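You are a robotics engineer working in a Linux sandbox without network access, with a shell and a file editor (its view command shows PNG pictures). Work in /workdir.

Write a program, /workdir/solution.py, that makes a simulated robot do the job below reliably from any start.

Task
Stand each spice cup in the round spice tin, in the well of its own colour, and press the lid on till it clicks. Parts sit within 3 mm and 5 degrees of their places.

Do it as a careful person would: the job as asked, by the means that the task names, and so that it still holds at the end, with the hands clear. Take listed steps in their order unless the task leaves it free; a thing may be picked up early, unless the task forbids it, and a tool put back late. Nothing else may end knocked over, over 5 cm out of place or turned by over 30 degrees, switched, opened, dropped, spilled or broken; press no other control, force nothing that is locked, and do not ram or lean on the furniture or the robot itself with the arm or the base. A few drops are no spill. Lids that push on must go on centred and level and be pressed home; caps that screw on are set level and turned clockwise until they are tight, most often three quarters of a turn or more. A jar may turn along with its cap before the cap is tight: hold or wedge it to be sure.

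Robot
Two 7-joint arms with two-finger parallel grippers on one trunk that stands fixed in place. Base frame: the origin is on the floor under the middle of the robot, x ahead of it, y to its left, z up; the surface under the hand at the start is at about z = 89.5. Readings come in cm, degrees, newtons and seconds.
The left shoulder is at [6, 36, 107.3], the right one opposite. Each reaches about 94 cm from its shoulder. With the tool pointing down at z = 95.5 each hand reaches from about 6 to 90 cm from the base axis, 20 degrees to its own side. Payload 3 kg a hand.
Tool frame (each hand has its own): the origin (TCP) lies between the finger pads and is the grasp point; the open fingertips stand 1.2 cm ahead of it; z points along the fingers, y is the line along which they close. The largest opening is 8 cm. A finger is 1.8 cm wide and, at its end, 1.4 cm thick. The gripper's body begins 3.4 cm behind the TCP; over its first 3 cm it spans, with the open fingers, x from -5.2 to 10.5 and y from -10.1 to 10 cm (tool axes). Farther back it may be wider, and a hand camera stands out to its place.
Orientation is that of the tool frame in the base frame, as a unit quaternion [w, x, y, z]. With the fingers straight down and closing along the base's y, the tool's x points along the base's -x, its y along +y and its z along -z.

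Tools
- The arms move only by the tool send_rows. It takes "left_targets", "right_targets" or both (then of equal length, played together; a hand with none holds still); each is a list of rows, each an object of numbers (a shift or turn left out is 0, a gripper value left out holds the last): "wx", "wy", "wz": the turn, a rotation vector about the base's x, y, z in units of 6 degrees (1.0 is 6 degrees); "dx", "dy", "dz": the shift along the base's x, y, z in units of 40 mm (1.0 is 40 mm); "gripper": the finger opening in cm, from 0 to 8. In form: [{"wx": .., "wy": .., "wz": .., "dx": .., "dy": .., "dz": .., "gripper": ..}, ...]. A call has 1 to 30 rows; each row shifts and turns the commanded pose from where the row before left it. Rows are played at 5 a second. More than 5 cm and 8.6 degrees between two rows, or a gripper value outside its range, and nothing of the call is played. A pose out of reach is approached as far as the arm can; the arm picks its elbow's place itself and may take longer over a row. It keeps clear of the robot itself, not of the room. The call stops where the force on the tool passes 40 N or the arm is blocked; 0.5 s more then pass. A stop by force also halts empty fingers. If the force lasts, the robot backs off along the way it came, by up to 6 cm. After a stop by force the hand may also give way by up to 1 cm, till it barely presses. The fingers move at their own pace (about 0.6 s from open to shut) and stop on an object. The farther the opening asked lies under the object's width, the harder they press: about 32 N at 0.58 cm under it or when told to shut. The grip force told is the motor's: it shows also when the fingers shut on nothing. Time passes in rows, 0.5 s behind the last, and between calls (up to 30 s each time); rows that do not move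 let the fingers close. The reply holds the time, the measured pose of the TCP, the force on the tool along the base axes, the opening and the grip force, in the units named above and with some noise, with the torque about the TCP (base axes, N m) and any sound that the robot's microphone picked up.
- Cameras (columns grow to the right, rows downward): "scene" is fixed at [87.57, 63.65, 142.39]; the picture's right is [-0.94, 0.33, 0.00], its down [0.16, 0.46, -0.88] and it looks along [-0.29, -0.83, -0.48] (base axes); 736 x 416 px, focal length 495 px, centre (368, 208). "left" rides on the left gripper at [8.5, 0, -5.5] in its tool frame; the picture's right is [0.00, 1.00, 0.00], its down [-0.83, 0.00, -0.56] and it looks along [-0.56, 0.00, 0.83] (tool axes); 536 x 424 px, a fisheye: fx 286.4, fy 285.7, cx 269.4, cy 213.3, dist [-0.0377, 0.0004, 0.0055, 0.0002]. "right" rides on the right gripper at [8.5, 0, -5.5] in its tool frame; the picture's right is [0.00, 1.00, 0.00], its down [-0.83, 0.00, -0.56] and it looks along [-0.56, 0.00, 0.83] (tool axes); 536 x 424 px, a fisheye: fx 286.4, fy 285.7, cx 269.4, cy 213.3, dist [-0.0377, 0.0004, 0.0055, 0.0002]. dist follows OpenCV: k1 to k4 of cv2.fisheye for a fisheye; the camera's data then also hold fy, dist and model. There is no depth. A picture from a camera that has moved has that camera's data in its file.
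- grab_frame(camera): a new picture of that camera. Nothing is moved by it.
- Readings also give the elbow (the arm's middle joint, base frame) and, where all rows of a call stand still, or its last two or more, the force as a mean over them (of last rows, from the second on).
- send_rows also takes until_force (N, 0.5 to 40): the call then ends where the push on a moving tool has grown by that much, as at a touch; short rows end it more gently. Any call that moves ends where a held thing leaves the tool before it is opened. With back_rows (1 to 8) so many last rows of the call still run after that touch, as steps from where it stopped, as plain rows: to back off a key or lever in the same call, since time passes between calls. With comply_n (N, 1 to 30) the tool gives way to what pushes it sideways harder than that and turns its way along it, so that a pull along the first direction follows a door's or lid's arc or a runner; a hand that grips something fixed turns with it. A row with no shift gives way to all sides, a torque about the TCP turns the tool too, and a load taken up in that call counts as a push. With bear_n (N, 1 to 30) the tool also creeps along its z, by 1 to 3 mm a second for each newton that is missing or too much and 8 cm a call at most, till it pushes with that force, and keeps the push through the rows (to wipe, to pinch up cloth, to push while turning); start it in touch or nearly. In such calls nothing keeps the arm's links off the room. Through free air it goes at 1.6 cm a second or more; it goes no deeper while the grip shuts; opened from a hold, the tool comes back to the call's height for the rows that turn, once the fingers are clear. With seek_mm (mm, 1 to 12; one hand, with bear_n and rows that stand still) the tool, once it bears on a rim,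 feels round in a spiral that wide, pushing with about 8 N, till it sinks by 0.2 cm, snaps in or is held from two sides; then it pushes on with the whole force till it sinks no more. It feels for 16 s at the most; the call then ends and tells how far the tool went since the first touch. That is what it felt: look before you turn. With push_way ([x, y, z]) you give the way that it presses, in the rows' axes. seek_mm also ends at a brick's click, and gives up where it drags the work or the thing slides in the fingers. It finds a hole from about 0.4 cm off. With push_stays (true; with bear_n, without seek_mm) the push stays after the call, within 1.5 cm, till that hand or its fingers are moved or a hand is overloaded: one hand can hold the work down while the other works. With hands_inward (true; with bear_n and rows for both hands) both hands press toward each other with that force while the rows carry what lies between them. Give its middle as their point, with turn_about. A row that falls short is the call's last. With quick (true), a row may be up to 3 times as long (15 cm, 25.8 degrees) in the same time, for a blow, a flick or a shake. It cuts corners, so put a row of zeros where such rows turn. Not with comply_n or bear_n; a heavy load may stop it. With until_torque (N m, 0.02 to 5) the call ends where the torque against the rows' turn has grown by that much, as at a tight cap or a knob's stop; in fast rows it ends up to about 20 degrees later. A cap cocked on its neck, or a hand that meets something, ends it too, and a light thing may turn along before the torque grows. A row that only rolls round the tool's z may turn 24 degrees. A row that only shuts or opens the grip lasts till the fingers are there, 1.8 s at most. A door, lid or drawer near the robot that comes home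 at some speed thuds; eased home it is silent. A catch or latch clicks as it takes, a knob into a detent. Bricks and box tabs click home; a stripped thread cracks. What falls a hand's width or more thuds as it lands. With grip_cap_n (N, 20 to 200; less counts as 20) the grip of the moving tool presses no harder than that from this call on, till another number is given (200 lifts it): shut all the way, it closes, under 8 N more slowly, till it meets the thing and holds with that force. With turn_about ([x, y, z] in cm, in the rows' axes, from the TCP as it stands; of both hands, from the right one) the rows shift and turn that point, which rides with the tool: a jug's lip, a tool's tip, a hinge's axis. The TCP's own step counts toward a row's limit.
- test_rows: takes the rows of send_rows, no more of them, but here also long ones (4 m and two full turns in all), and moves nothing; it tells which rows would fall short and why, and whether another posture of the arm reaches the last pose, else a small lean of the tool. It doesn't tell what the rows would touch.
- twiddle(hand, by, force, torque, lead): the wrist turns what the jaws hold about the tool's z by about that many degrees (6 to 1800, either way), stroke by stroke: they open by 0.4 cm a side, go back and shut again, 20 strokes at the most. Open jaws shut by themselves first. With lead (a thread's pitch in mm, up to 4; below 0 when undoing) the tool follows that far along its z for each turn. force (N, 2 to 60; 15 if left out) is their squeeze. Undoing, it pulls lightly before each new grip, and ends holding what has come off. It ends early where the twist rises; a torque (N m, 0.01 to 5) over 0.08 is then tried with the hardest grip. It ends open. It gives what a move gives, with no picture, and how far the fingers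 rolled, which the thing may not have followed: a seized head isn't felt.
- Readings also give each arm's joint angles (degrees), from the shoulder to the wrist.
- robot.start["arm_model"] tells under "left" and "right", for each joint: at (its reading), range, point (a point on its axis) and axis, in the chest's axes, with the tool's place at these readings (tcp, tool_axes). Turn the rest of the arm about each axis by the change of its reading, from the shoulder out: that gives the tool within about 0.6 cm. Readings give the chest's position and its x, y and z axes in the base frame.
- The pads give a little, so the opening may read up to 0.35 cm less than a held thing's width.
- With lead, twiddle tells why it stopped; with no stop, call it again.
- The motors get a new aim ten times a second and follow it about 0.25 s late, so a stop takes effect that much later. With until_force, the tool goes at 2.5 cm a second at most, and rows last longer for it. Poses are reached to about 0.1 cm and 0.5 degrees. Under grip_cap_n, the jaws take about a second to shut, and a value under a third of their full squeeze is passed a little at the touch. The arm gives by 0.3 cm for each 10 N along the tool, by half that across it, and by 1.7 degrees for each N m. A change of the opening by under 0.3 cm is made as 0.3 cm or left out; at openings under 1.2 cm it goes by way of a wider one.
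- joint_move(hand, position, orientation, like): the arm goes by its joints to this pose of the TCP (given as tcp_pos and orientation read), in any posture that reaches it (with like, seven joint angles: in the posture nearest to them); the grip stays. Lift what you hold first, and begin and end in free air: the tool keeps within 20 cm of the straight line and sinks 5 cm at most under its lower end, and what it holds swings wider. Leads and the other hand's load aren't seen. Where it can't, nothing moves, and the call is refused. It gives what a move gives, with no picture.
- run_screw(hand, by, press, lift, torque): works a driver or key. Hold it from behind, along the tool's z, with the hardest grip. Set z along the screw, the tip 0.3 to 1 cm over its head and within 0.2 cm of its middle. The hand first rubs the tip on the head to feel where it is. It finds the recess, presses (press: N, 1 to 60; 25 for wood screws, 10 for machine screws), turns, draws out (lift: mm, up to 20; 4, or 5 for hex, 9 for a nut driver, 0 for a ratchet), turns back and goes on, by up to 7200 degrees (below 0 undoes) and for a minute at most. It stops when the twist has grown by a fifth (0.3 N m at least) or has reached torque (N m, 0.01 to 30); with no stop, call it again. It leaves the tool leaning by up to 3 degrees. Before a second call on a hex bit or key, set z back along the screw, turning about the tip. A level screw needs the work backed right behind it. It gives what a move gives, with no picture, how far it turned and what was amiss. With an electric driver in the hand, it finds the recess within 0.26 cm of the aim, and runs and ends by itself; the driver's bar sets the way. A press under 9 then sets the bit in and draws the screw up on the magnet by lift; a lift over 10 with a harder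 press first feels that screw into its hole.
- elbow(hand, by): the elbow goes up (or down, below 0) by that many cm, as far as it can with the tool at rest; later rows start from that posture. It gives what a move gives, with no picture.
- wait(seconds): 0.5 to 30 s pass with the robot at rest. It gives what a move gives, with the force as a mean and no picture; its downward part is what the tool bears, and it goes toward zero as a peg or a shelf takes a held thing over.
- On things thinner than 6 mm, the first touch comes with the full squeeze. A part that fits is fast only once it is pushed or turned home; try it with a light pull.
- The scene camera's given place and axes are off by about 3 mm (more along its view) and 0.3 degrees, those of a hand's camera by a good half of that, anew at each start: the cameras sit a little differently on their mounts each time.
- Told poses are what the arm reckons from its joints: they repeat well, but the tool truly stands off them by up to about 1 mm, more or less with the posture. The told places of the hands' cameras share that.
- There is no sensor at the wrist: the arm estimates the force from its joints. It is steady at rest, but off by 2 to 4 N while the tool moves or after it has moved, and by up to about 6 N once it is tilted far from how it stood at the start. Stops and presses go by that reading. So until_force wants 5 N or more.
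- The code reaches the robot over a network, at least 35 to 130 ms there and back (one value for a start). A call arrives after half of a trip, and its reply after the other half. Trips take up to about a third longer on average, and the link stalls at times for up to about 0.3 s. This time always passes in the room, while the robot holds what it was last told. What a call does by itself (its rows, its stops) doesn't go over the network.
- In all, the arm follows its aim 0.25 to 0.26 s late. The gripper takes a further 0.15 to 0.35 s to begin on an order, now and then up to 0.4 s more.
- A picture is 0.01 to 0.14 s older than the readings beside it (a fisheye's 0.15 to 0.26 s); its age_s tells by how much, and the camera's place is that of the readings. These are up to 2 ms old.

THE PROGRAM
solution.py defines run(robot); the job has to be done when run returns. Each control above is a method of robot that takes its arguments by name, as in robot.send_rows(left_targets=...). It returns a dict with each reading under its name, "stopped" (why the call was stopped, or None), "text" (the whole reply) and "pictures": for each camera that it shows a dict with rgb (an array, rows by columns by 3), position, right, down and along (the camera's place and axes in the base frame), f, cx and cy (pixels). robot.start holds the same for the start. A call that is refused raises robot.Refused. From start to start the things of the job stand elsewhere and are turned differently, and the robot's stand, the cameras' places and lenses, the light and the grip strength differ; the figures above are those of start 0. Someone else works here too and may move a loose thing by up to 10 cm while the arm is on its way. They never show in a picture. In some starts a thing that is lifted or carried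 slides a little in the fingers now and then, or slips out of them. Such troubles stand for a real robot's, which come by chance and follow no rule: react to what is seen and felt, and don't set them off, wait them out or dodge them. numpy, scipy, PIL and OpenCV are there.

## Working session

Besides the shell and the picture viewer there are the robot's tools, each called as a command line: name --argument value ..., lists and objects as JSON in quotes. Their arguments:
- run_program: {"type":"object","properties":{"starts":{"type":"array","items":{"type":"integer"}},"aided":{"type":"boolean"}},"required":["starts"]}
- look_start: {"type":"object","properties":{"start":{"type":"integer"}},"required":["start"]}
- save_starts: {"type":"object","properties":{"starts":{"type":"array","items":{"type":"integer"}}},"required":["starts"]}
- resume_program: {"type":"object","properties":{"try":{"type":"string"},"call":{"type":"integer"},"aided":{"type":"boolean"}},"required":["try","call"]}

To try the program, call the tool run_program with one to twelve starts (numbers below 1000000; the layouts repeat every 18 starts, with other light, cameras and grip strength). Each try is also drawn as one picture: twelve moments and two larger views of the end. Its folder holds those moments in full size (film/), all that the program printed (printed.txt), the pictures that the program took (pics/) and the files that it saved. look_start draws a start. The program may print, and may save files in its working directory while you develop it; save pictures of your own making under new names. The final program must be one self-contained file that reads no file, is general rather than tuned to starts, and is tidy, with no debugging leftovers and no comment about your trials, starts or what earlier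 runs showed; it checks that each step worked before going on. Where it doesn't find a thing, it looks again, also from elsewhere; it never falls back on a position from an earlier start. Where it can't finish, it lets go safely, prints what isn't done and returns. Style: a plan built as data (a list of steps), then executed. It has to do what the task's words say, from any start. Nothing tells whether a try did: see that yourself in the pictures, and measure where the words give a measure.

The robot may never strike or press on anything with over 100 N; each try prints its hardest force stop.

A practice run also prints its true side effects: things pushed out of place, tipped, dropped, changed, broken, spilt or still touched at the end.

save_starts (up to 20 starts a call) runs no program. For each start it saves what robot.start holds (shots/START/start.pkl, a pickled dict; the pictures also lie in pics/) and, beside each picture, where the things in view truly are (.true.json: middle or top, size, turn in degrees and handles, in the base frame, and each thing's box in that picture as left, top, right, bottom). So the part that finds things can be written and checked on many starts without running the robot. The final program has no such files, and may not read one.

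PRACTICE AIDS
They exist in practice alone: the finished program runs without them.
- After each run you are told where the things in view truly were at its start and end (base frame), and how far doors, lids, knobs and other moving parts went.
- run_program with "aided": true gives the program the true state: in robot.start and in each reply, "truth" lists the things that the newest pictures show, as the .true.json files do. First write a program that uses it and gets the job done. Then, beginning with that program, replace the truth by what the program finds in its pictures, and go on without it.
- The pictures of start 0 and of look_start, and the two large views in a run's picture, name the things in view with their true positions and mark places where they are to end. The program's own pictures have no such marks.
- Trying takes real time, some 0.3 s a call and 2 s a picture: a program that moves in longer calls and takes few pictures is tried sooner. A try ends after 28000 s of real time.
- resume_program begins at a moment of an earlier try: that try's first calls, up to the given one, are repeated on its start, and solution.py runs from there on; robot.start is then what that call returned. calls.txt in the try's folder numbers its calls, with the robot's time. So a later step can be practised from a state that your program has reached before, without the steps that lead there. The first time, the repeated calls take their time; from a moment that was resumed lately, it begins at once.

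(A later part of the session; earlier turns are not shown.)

View /workdir/view/r.png

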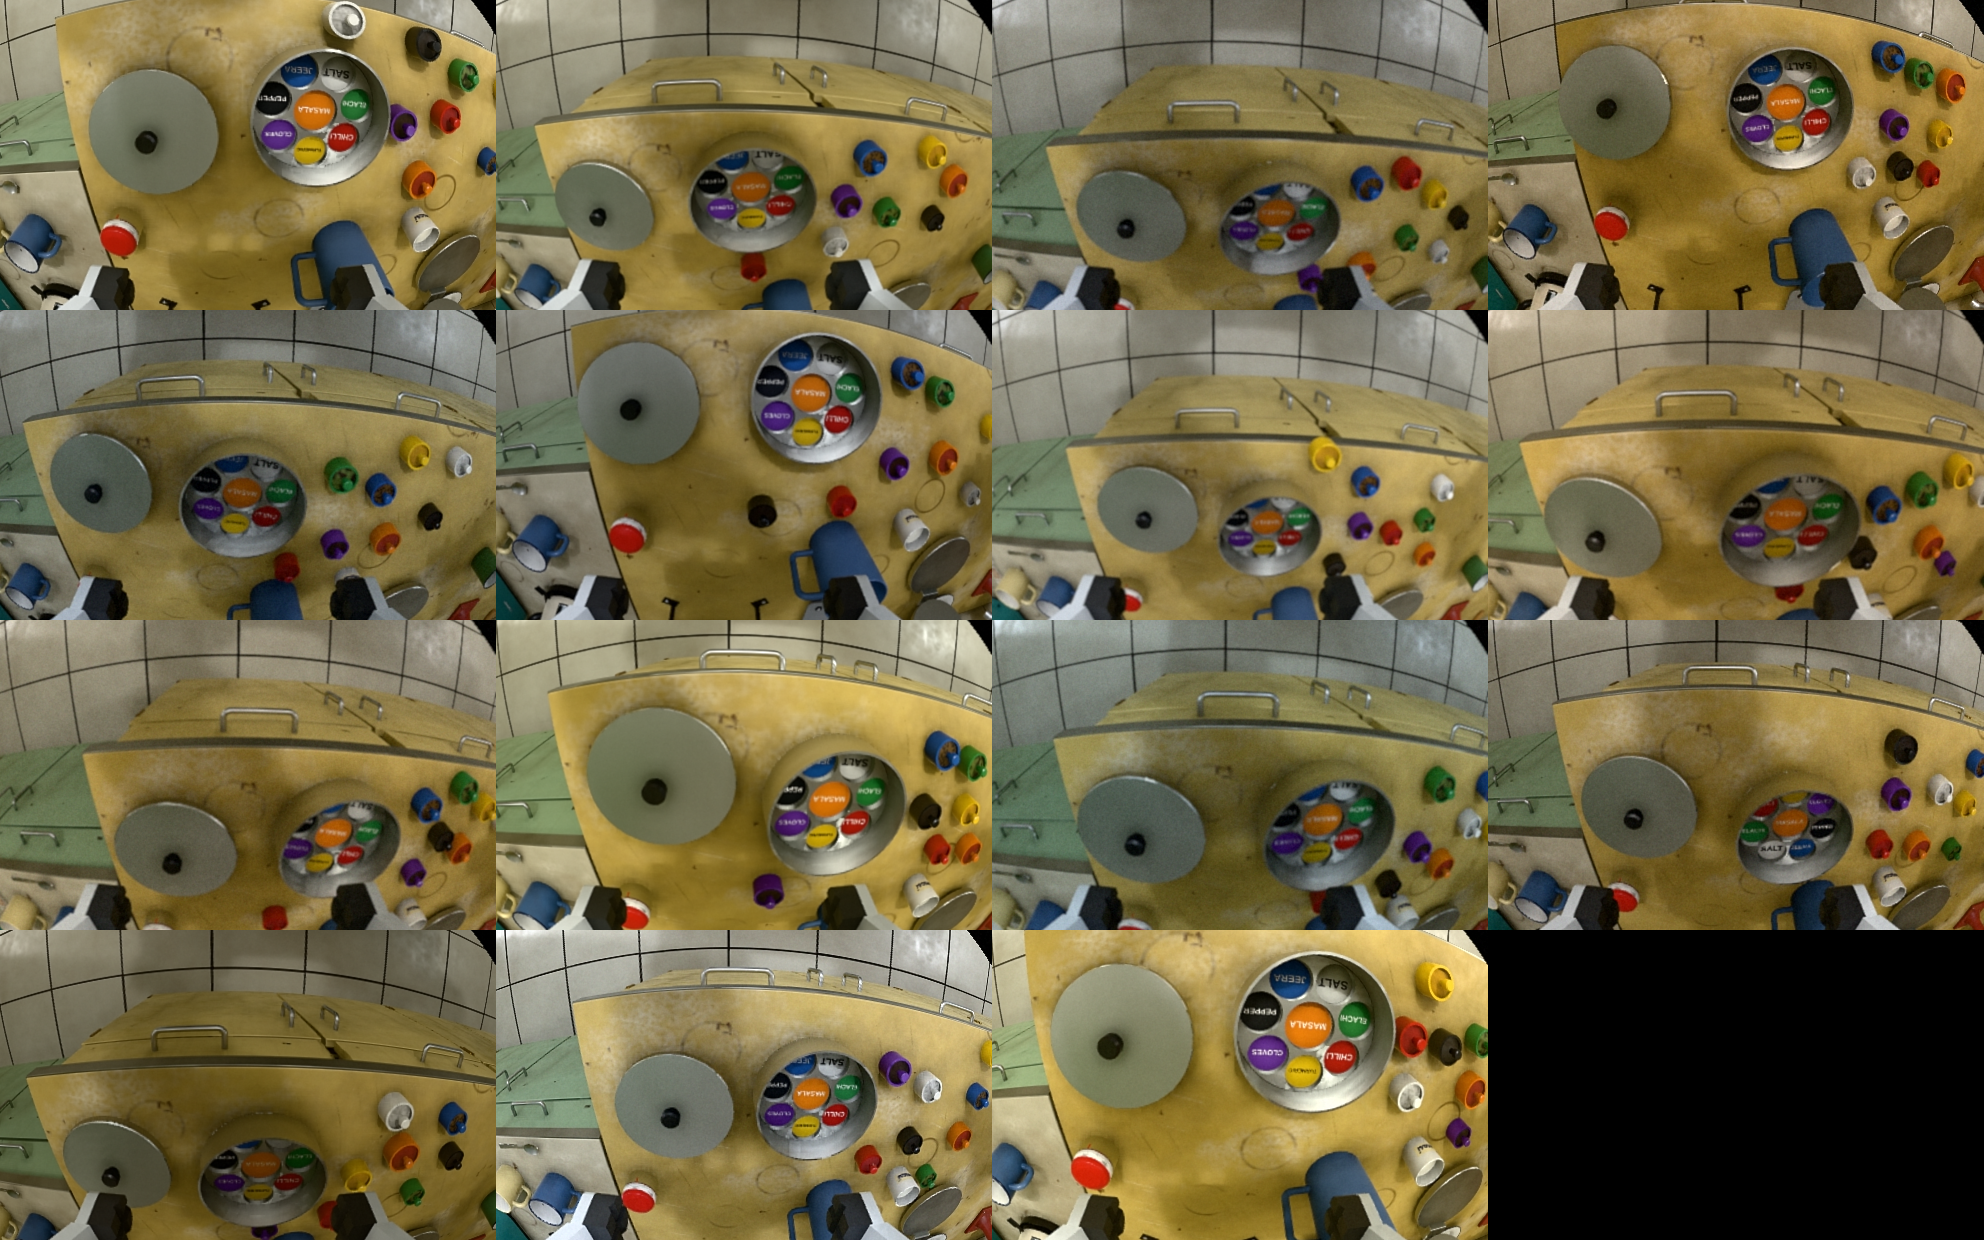

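View /workdir/view/z.png

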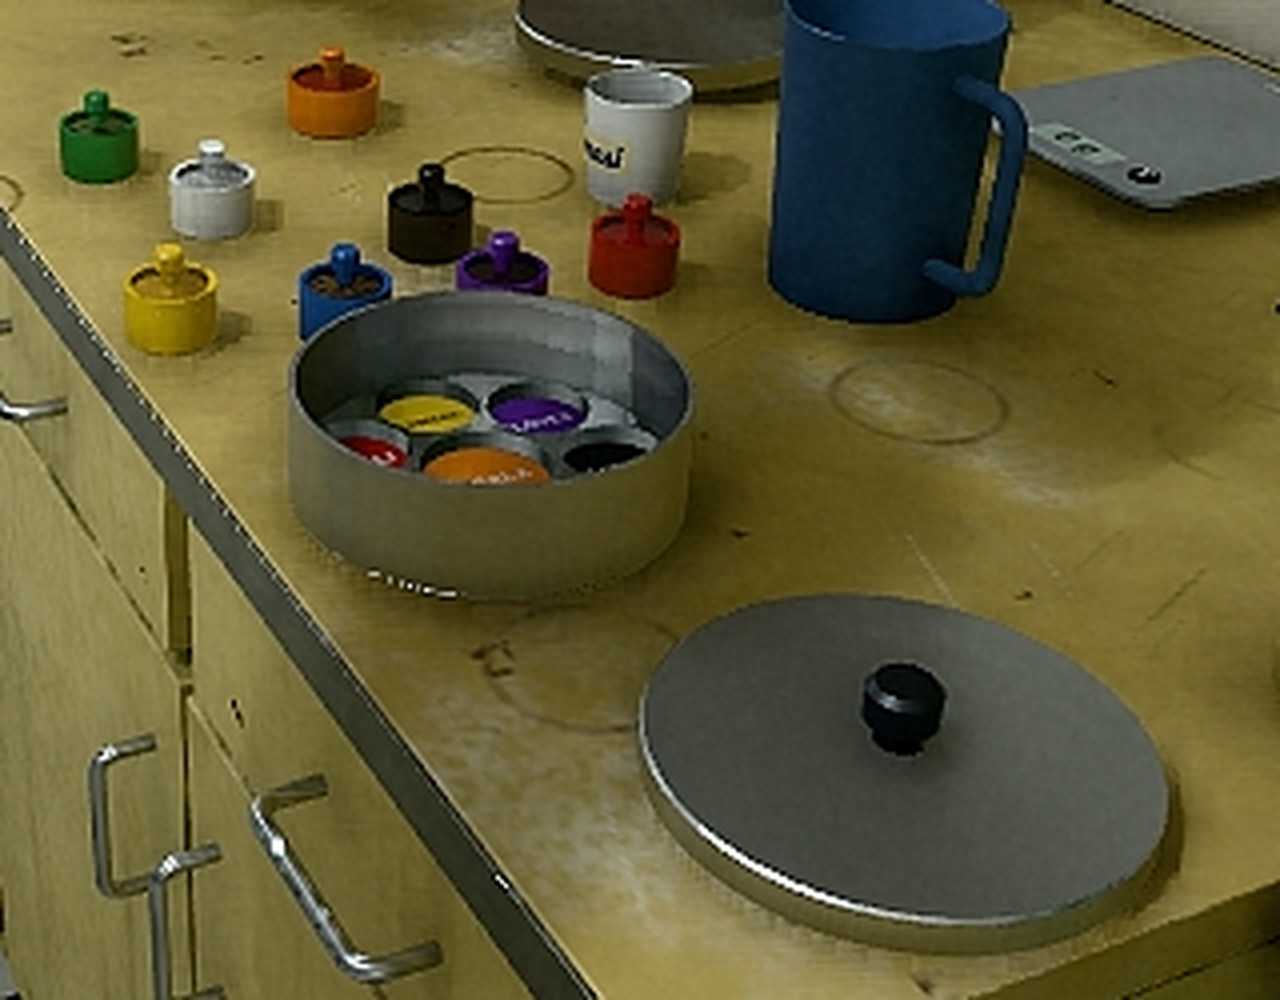

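```bash
cd /workdir; cat > solution.py <<'E'
import numpy as np, pickle, time
from scipy.spatial.transform import Rotation as Rot
DOWN=np.array([[-1.,0,0],[0,1,0],[0,0,-1]])
def ori(yaw=0,tilt=0,roll=0):
    return Rot.from_euler('z',yaw,degrees=True).as_matrix()@Rot.from_euler('y',-tilt,degrees=True).as_matrix()@Rot.from_euler('x',roll,degrees=True).as_matrix()@DOWN
class B:
    def __init__(s,robot): s.r=robot; s.last=robot.start; s.log=[]
    def pose(s,h):
        q=s.last[h+'_orientation']; return np.array(s.last[h+'_tcp_pos']),Rot.from_quat([q[1],q[2],q[3],q[0]]).as_matrix()
    def move(s,h,p,R,g=None,**kw):
        p0,R0=s.pose(h); d=np.array(p)-p0; w=Rot.from_matrix(R@R0.T).as_rotvec(degrees=True)
        n=int(max(1,np.ceil(np.linalg.norm(d)/3.5),np.ceil(np.linalg.norm(w)/7)))
        row=dict(dx=d[0]/n/4,dy=d[1]/n/4,dz=d[2]/n/4,wx=w[0]/n/6,wy=w[1]/n/6,wz=w[2]/n/6)
        row={k:float(v) for k,v in row.items()}
        if g is not None: row['gripper']=g
        t=time.time()
        s.last=s.r.send_rows(**{h+'_targets':[row]*n},**kw)
        p1,R1=s.pose(h)
        print('move',h,np.round(p,2),'err',np.round(p1-p,2),np.round(Rot.from_matrix(R1@R.T).as_rotvec(degrees=True),2),s.last['stopped'],list(s.last.get('pictures',{})),s.last[h+'_joint angles'],round(time.time()-t,2),s.last['clock'])
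    def shot(s,c,tag):
        r=s.r.grab_frame(camera=c)
        s.log.append((tag,c,{k:v for k,v in r.items()},{k:v for k,v in s.last.items() if k!='pictures'}))
        return r
    def look(s,h,cam,R,tag):
        s.move(h,np.array(cam)-R@np.array([8.5,0,-5.5]),R)
        return s.shot(h,tag)
def run(robot):
    b=B(robot)
    print([a for a in dir(robot) if not a.startswith('_')])
    T={t['name']:t for t in robot.start['truth']}
    tin=np.array(T['spice tin']['centre']); lid=np.array(T['spice tin lid']['centre'])
    r=b.look('right',[tin[0],tin[1],120],ori(0,-34),'tin')
    print(b.last['text']); print(r.keys()); print(r['text'])
    b.look('right',[tin[0],tin[1],112],ori(0,-34),'tin')
    b.look('right',[tin[0]-8.5,tin[1],110],ori(0,0),'tin')
    b.look('right',[tin[0]-8.5,tin[1],105],ori(0,0),'tin')
    b.look('right',[tin[0]-14,tin[1],105],ori(0,0),'tin')
    b.look('right',[tin[0],tin[1]+8.5,110],ori(-90,0),'tin')
    b.look('right',[lid[0]-8.5,lid[1],108],ori(0,0),'lid')
    b.look('right',[lid[0]-8.5,lid[1],102],ori(0,0),'lid')
    b.look('right',[lid[0]-18,lid[1],103],ori(0,0),'lid')
    b.move('right',[55,-25,112],ori())
    for n in ['turmeric cup','masala cup','cloves cup']:
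        c=np.array(T[n]['centre'])
        b.look('left',[c[0]-8.5,c[1],108],ori(),n)
        b.look('left',[c[0]-8.5,c[1],102.5],ori(),n)
        b.look('left',[c[0]-15,c[1],102.5],ori(),n)
        b.move('left',b.pose('left')[0]+[0,0,5],ori())
    for yaw,g in [(0,8),(20,1.5),(-25,8),(-70,8),(-70,1.5),(65,8),(110,8)]:
        b.move('left',[66,22,108],ori(yaw),g)
        b.last=robot.wait(seconds=0.5)
        b.shot('scene','hand%d_%d'%(yaw,g))
        if yaw in (0,20): b.shot('left','fing%d'%g)
    pickle.dump(b.log,open('log.pkl','wb'))
E
```

```text
(no output)
```

run_program --starts '[0]' --aided true

```text
start 0: the program ran to its end; ended at 58 s after 63 calls; force stops 0; side effects: none; picture: runs/002_start0/film.png
truly, at the start (base frame, cm): spice tin middle [73.9, -26.9, 92.3], turned 170.0 degrees; turmeric cup middle [71.4, 15.7, 91.9], turned 108.0 degrees; chilli cup middle [76.9, -10.3, 91.9], turned -35.0 degrees; elachi cup middle [66.8, -10.4, 91.9], turned 87.0 degrees; salt cup middle [75.1, -0.5, 91.9], turned 48.0 degrees; jeera cup middle [59.8, -9.6, 91.9], turned -163.0 degrees; pepper cup middle [87.3, 12.8, 91.9], turned -55.0 degrees; cloves cup middle [61.3, -0.1, 91.9], turned -108.0 degrees; masala cup middle [61.0, 10.1, 91.9], turned -82.0 degrees; spice tin lid middle [73.5, -50.5, 91.5], turned 18.0 degrees; water jug middle [95.0, -19.3, 97.0], turned 90.0 degrees
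truly, at the end (base frame, cm): spice tin middle [73.9, -26.9, 92.3], turned 170.0 degrees; turmeric cup middle [71.4, 15.7, 91.9], turned 108.0 degrees; chilli cup middle [76.9, -10.3, 91.9], turned -35.0 degrees; elachi cup middle [66.8, -10.4, 91.9], turned 87.0 degrees; salt cup middle [75.1, -0.5, 91.9], turned 48.0 degrees; jeera cup middle [59.8, -9.6, 91.9], turned -163.0 degrees; pepper cup middle [87.3, 12.8, 91.9], turned -55.0 degrees; cloves cup middle [61.3, -0.1, 91.9], turned -108.0 degrees; masala cup middle [61.0, 10.1, 91.9], turned -82.0 degrees; spice tin lid middle [73.5, -50.5, 91.5], turned 18.0 degrees; third bench drawer middle [77.9, 11.2, 76.2], slid to 0.0 (shut 0.0, open 39.0); enamel mug middle [90.0, 45.9, 93.8], turned 90.0 degrees; cup of amasi starter middle [90.0, -2.0, 92.8], turned -90.0 degrees; water jug middle [95.0, -19.3, 97.0], turned 90.0 degrees; fourth bench drawer middle [77.9, -36.3, 76.2], slid to 0.0 (shut 0.0, open 39.0)
truly, parts that move: filter tap turns from 0 (shut) to 50 (open) degrees: -0 at the start, -0 to -0 on the way, -0 at the end; dial turns from 0 (shut) to 355 (open) degrees: 0 at the start, 0 to 0 on the way, 0 at the end; fourth bench drawer slides from 0 (shut) to 390 (open) mm: 0 at the start, 0 to 0 on the way, 0 at the end; third bench drawer slides from 0 (shut) to 390 (open) mm: 0 at the start, 0 to 0 on the way, 0 at the end
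.4  15.7 102.5] err [-0.06  0.06 -0.02] [0. 0. 0.] None [] [11.0, 26.4, 7.6, 88.9, -3.7, 65.0, 19.4] 2.47 20.9
move left [71.4 15.7 97. ] err [-0.02  0.05  0.07] [0.   0.11 0.  ] None [] [11.1, 29.4, 7.3, 92.3, -4.2, 58.6, 19.7] 1.22 22.1
move left [64.9 15.7 97. ] err [ 0.09 -0.05 -0.04] [ 0.   -0.23  0.  ] None [] [11.5, 19.1, 8.2, 108.6, -3.4, 52.3, 21.3] 1.73 23.9
move left [ 64.99  15.65 101.96] err [-0.1  -0.06 -0.09] [-0.11 -0.11  0.  ] None [] [11.3, 15.7, 8.4, 105.9, -2.7, 58.5, 20.9] 1.02 25.0
move left [ 61.   10.1 102.5] err [0.07 0.04 0.09] [0.23 0.11 0.23] None [] [15.2, 13.0, 10.7, 108.6, -3.0, 58.8, 27.4] 1.08 25.9
move left [61.  10.1 97. ] err [-0.08 -0.06 -0.07] [ 0.    0.   -0.46] None [] [15.4, 16.7, 10.5, 112.4, -3.9, 51.3, 27.5] 0.83 27.0
move left [54.5 10.1 97. ] err [0.06 0.01 0.  ] [ 0.   -0.23  0.23] None [] [16.4, 7.6, 11.8, 125.0, -2.3, 47.4, 29.9] 0.89 28.1
move left [ 54.56  10.11 102.  ] err [-0.01  0.02  0.03] [0.11 0.   0.11] None [] [16.2, 3.6, 12.0, 122.1, -1.0, 54.5, 28.9] 1.32 29.1
move left [ 6.130e+01 -1.000e-01  1.025e+02] err [ 0.05 -0.03 -0.02] [-0.11  0.46 -0.23] None [] [21.4, 22.6, 13.6, 95.2, -5.5, 63.1, 36.2] 1.02 30.5
move left [61.3 -0.1 97. ] err [-0.01  0.04  0.09] [-0.11 -0.23  0.23] None [] [21.8, 25.4, 12.9, 99.4, -6.7, 55.8, 37.4] 1.37 31.6
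move left [54.8 -0.1 97. ] err [-0.07  0.04 -0.13] [-0.11 -0.34  0.23] None [] [22.9, 16.6, 14.4, 113.0, -5.5, 50.7, 40.4] 1.2 32.6
move left [ 5.4730e+01 -6.0000e-02  1.0187e+02] err [-0.01 -0.01  0.  ] [ 0.11  0.34 -0.34] None [] [22.5, 13.3, 15.0, 109.5, -3.9, 58.0, 38.8] 1.24 33.7
move left [ 66  22 108] err [ 0.02 -0.11  0.16] [-0.11  0.34 -0.11] None [] [7.9, 11.7, 5.7, 101.8, -1.0, 66.9, 13.8] 2.76 35.8
move left [ 66  22 108] err [ 0.03  0.   -0.04] [ 0.29 -0.3   0.04] None [] [9.4, 11.4, 4.1, 102.6, -1.3, 65.9, 34.0] 1.59 38.8
move left [ 66  22 108] err [ 0.   -0.02  0.05] [-0.2   0.16  0.04] None [] [6.1, 11.6, 7.5, 102.1, -1.4, 66.5, -10.9] 3.16 42.1
move left [ 66  22 108] err [0.01 0.12 0.01] [ 0.06 -0.32 -0.21] None [] [2.9, 11.5, 10.9, 102.7, -2.5, 65.9, -55.5] 2.25 45.2
move left [ 66  22 108] err [-0.03 -0.05 -0.03] [0.16 0.03 0.11] None [] [3.1, 11.7, 11.0, 102.3, -2.6, 66.4, -55.1] 1.39 47.6
move left [ 66  22 108] err [ 0.01 -0.04  0.01] [ 0.09 -0.35  0.09] None [] [12.6, 11.2, 0.7, 102.7, -0.3, 65.8, 78.4] 4.52 53.4
move left [ 66  22 108] err [0.04 0.01 0.03] [-0.19  0.13  0.11] None [] [39.6, 13.0, -29.0, 102.1, 7.1, 66.6, 118.6] 2.95 56.7
```

```bash
cd /workdir; ls runs/002_start0 runs/002_start0/pics | head -90 | tr '\n' ' '; head -c 5000 runs/002_start0/printed.txt
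```

```text
runs/002_start0: calls.txt film film.png log.pkl pics printed.txt solution.py  runs/002_start0/pics: 000_left.json 000_left.png 000_right.json 000_right.png 000_scene.json 000_scene.png 002_right.json 002_right.png 004_right.json 004_right.png 006_right.json 006_right.png 009_right.json 009_right.png 011_right.json 011_right.png 013_right.json 013_right.png 016_right.json 016_right.png 018_right.json 018_right.png 020_right.json 020_right.png 024_left.json 024_left.png 026_left.json 026_left.png 028_left.json 028_left.png 032_left.json 032_left.png 034_left.json 034_left.png 036_left.json 036_left.png 039_left.json 039_left.png 042_left.json 042_left.png 044_left.json 044_left.png 049_scene.json 049_scene.png 050_left.json 050_left.png 053_scene.json 053_scene.png 054_left.json 054_left.png 057_scene.json 057_scene.png 060_scene.json 060_scene.png 063_scene.json 063_scene.png 067_scene.json 067_scene.png 070_scene.json 070_scene.png ['Refused', 'start']
move right [ 77.87 -26.9  110.69] err [-6.4  -0.6   5.87] [ -0.03 -14.66  -0.11] None [] [5.6, 46.1, 2.6, 32.5, 0.7, 120.5, 8.1] 2.52 1.7
clock: 1.7
left_tcp_pos: [55.82, 23.76, 116.54]
left_orientation: [0.0, 0.0, 1.0, 0.0]
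left_contact_force: [0.1, 0.4, 0.9]
left_moment: [-0.12, 0.15, 0.0]
left_width: 8.01
left_finger_force: 0.1
left_joint angles: [7.3, -8.8, 6.0, 114.6, 1.0, 74.2, 13.1]
left_elbow: [9.09, 34.7, 139.79]
right_tcp_pos: [71.47, -27.5, 116.56]
right_orientation: [-0.168, 0.001, 0.986, 0.0]
right_contact_force: [-2.0, -0.2, 4.7]
right_moment: [0.21, -0.26, 0.12]
right_width: 8.01
right_finger_force: 0.0
right_joint angles: [5.6, 46.1, 2.6, 32.5, 0.7, 120.5, 8.1]
right_elbow: [34.3, -32.92, 123.31]
right hand out of reach, approached as far as the arm can: row 4 (row 4: the arm is stretched; short by 1.9 cm and 3.0 degrees)
right joints allow a turn about the tool's z of: [110.0, -220.0]
chest position: [-0.02, 0.02, 107.3]
chest axes: [[1.0, 0.0001, 0.0001], [-0.0001, 1.0, -0.0001], [-0.0001, 0.0001, 1.0]]
dict_keys(['stopped', 'text', 'taken', 'truth', 'pictures'])
taken
move right [ 77.87 -26.9  102.69] err [-6.42 -0.63 13.45] [  0.22 -14.19  -0.07] None [] [5.4, 46.2, 2.7, 33.0, 0.9, 120.5, 8.1] 1.36 2.6
move right [ 73.9 -26.9 104.5] err [-0.01  0.05  0.  ] [-0.23  0.11 -0.11] None [] [6.0, 25.6, 2.1, 86.8, -1.2, 67.7, 8.5] 2.93 4.4
move right [ 73.9 -26.9  99.5] err [ 0.08 -0.01 -0.04] [-0.23  0.   -0.11] None [] [6.0, 28.0, 2.1, 90.6, -1.4, 61.4, 8.6] 1.54 5.5
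move right [ 68.4 -26.9  99.5] err [-0.04  0.04 -0.01] [ 0.23 -0.23 -0.23] None [] [6.0, 18.1, 2.5, 105.9, -0.7, 55.8, 8.9] 1.39 6.6
move right [ 73.9 -26.9 104.5] err [0.03 0.06 0.13] [ 0.32 -0.16  0.4 ] None [] [15.0, 25.8, -9.1, 86.7, 4.6, 67.7, 94.6] 4.21 10.0
move right [ 73.5 -50.5 102.5] err [ 0.06 -0.01 -0.01] [-0.23 -0.34  0.23] None [] [-10.2, 27.3, -2.3, 87.3, 1.1, 65.1, -12.9] 3.6 13.3
move right [ 73.5 -50.5  96.5] err [ 0.01 -0.07  0.05] [-0.11  0.11 -0.11] None [] [-10.3, 30.8, -2.3, 90.7, 1.2, 58.7, -12.8] 1.38 14.3
move right [ 64.  -50.5  97.5] err [-0.03  0.03  0.03] [-0.11  0.   -0.11] None [] [-11.1, 14.5, -3.1, 114.3, 0.9, 51.2, -14.5] 1.88 15.7
move right [ 55 -25 112] err [-0.04 -0.04  0.02] [ 0.    0.   -0.23] None [] [2.8, -9.9, 9.3, 122.3, 1.7, 67.5, 11.5] 2.96 18.2
move left [ 71.4  15.7 102.5] err [-0.06  0.06 -0.02] [0. 0. 0.] None [] [11.0, 26.4, 7.6, 88.9, -3.7, 65.0, 19.4] 2.47 20.9
move left [71.4 15.7 97. ] err [-0.02  0.05  0.07] [0.   0.11 0.  ] None [] [11.1, 29.4, 7.3, 92.3, -4.2, 58.6, 19.7] 1.22 22.1
move left [64.9 15.7 97. ] err [ 0.09 -0.05 -0.04] [ 0.   -0.23  0.  ] None [] [11.5, 19.1, 8.2, 108.6, -3.4, 52.3, 21.3] 1.73 23.9
move left [ 64.99  15.65 101.96] err [-0.1  -0.06 -0.09] [-0.11 -0.11  0.  ] None [] [11.3, 15.7, 8.4, 105.9, -2.7, 58.5, 20.9] 1.02 25.0
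move left [ 61.   10.1 102.5] err [0.07 0.04 0.09] [0.23 0.11 0.23] None [] [15.2, 13.0, 10.7, 108.6, -3.0, 58.8, 27.4] 1.08 25.9
move left [61.  10.1 97. ] err [-0.08 -0.06 -0.07] [ 0.    0.   -0.46] None [] [15.4, 16.7, 10.5, 112.4, -3.9, 51.3, 27.5] 0.83 27.0
move left [54.5 10.1 97. ] err [0.06 0.01 0.  ] [ 0.   -0.23  0.23] None [] [16.4, 7.6, 11.8, 125.0, -2.3, 47.4, 29.9] 0.89 28.1
move left [ 54.56  10.11 102.  ] err [-0.01  0.02  0.03] [0.11 0.   0.11] None [] [16.2, 3.6, 12.0, 122.1, -1.0, 54.5, 28.9] 1.32 29.1
move left [ 6.130e+01 -1.000e-01  1.025e+02] err [ 0.05 -0.03 -0.02] [-0.11  0.46 -0.23] None [] [21.4, 22.6, 13.6, 95.2, -5.5, 63.1, 36.2] 1.02 30.5
move left [61.3 -0.1 97. ] err [-0.01  0.04  0.09] [-0.11 -0.23  0.23] None [] [21.8, 25.4, 12.9, 99.4, -6.7, 55.8, 37.4] 1.37 31.6
move left [54.8 -0.1 97. ] err [-0.07  0.04 -0.13] [-0.11 -0.34  0.23] None [] [22.9, 16.6, 14.4, 113.0, -5.5, 50.7, 40.4] 1.2 32.6
move left [ 5.4730e+01 -6.0000e-02  1.0187e+02] err [-0.01 -0.01  0.  ] [ 0.11  0.34 -0.34] None [] [22.5, 13.3, 15.0, 109.5, -3.9, 58.0, 38.8] 1.24 33.7
move left [ 66  22 108] err [ 0.02 -0.11  0.16] [-0.11  0.34 -0.11] None [] [7.9, 11.7, 5.7, 101.8, -1.0, 66.9, 13.8] 2.76 35.8
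move left [ 66  22 108] err [ 0.03  0.   -0.04] [ 0.29 -0.3   0.04] None [] [9.4, 11.4, 4.1, 102.6, -1.3, 65.9, 34.0] 1.59 38.8
move left [ 66  22 108] err [ 0.   -0.02  0.05] [-0.2   0.16  0.04] None [] [6.1, 11.6, 7.5, 102.1, -1.4, 66.5, -10.9] 3.16 42.1
move left [ 66  22 108] err [0.01 0.12 0.01] [ 0.06 -0.32 -0.21] None [] [2.9, 11.5, 10.9, 102.7, -2.5, 65.9, -55.5] 2.25 45.2
move left [ 66  22 108] err [-0.03 -0.05 -0.03] [0.16 0.03 0.11] None [] [3.1, 11.7, 11.0, 102.3, -2.6, 66.4, -55.1] 1.39 47.6
move left [ 66  22 108] err [ 0.01 -0.04  0.01] [ 0.09 -0.35  0.09] None [] [12.6, 11.2, 0.7, 102.7, -0.3, 65.8, 78.4] 4.52 53.4
move left [ 66  22 108] err [0.04 0.01 0.03] [-0.19  0.13  0.11] None [] [39.6, 13.0, -29.0, 102.1, 7.1, 66.6, 118.6] 2.95 56.7
```

```bash
cd /workdir; cat > grid.py <<'E'
import sys, numpy as np
from PIL import Image
def grid(ims,cols,out,scale=1):
    h=max(i.shape[0] for i in ims); w=max(i.shape[1] for i in ims)
    rows=(len(ims)+cols-1)//cols
    G=np.zeros((rows*h,cols*w,3),np.uint8)
    for k,i in enumerate(ims): G[k//cols*h:k//cols*h+i.shape[0],k%cols*w:k%cols*w+i.shape[1]]=i[...,:3]
    im=Image.fromarray(G)
    if scale!=1: im=im.resize((int(im.width*scale),int(im.height*scale)),Image.LANCZOS)
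    im.save(out)
if __name__=='__main__':
    grid([np.array(Image.open(f).convert('RGB')) for f in sys.argv[4:]],int(sys.argv[2]),sys.argv[1],float(sys.argv[3]))
E
P=runs/002_start0/pics; python3 grid.py view/a.png 3 1 $P/00[2469]_right.png $P/01[1368]_right.png $P/020_right.png; python3 grid.py view/b.png 3 1 $P/02[468]_left.png $P/03[246]_left.png $P/04[24]_left.png $P/054_left.png
python3 - <<'E'
from grid import *
import glob
fs=sorted(glob.glob('runs/002_start0/pics/0[4-7]*_scene.png'))
grid([np.array(Image.open(f).convert('RGB'))[0:340,270:570] for f in fs],4,'view/c.png',1.5)
E
```

```text
(no output)
```

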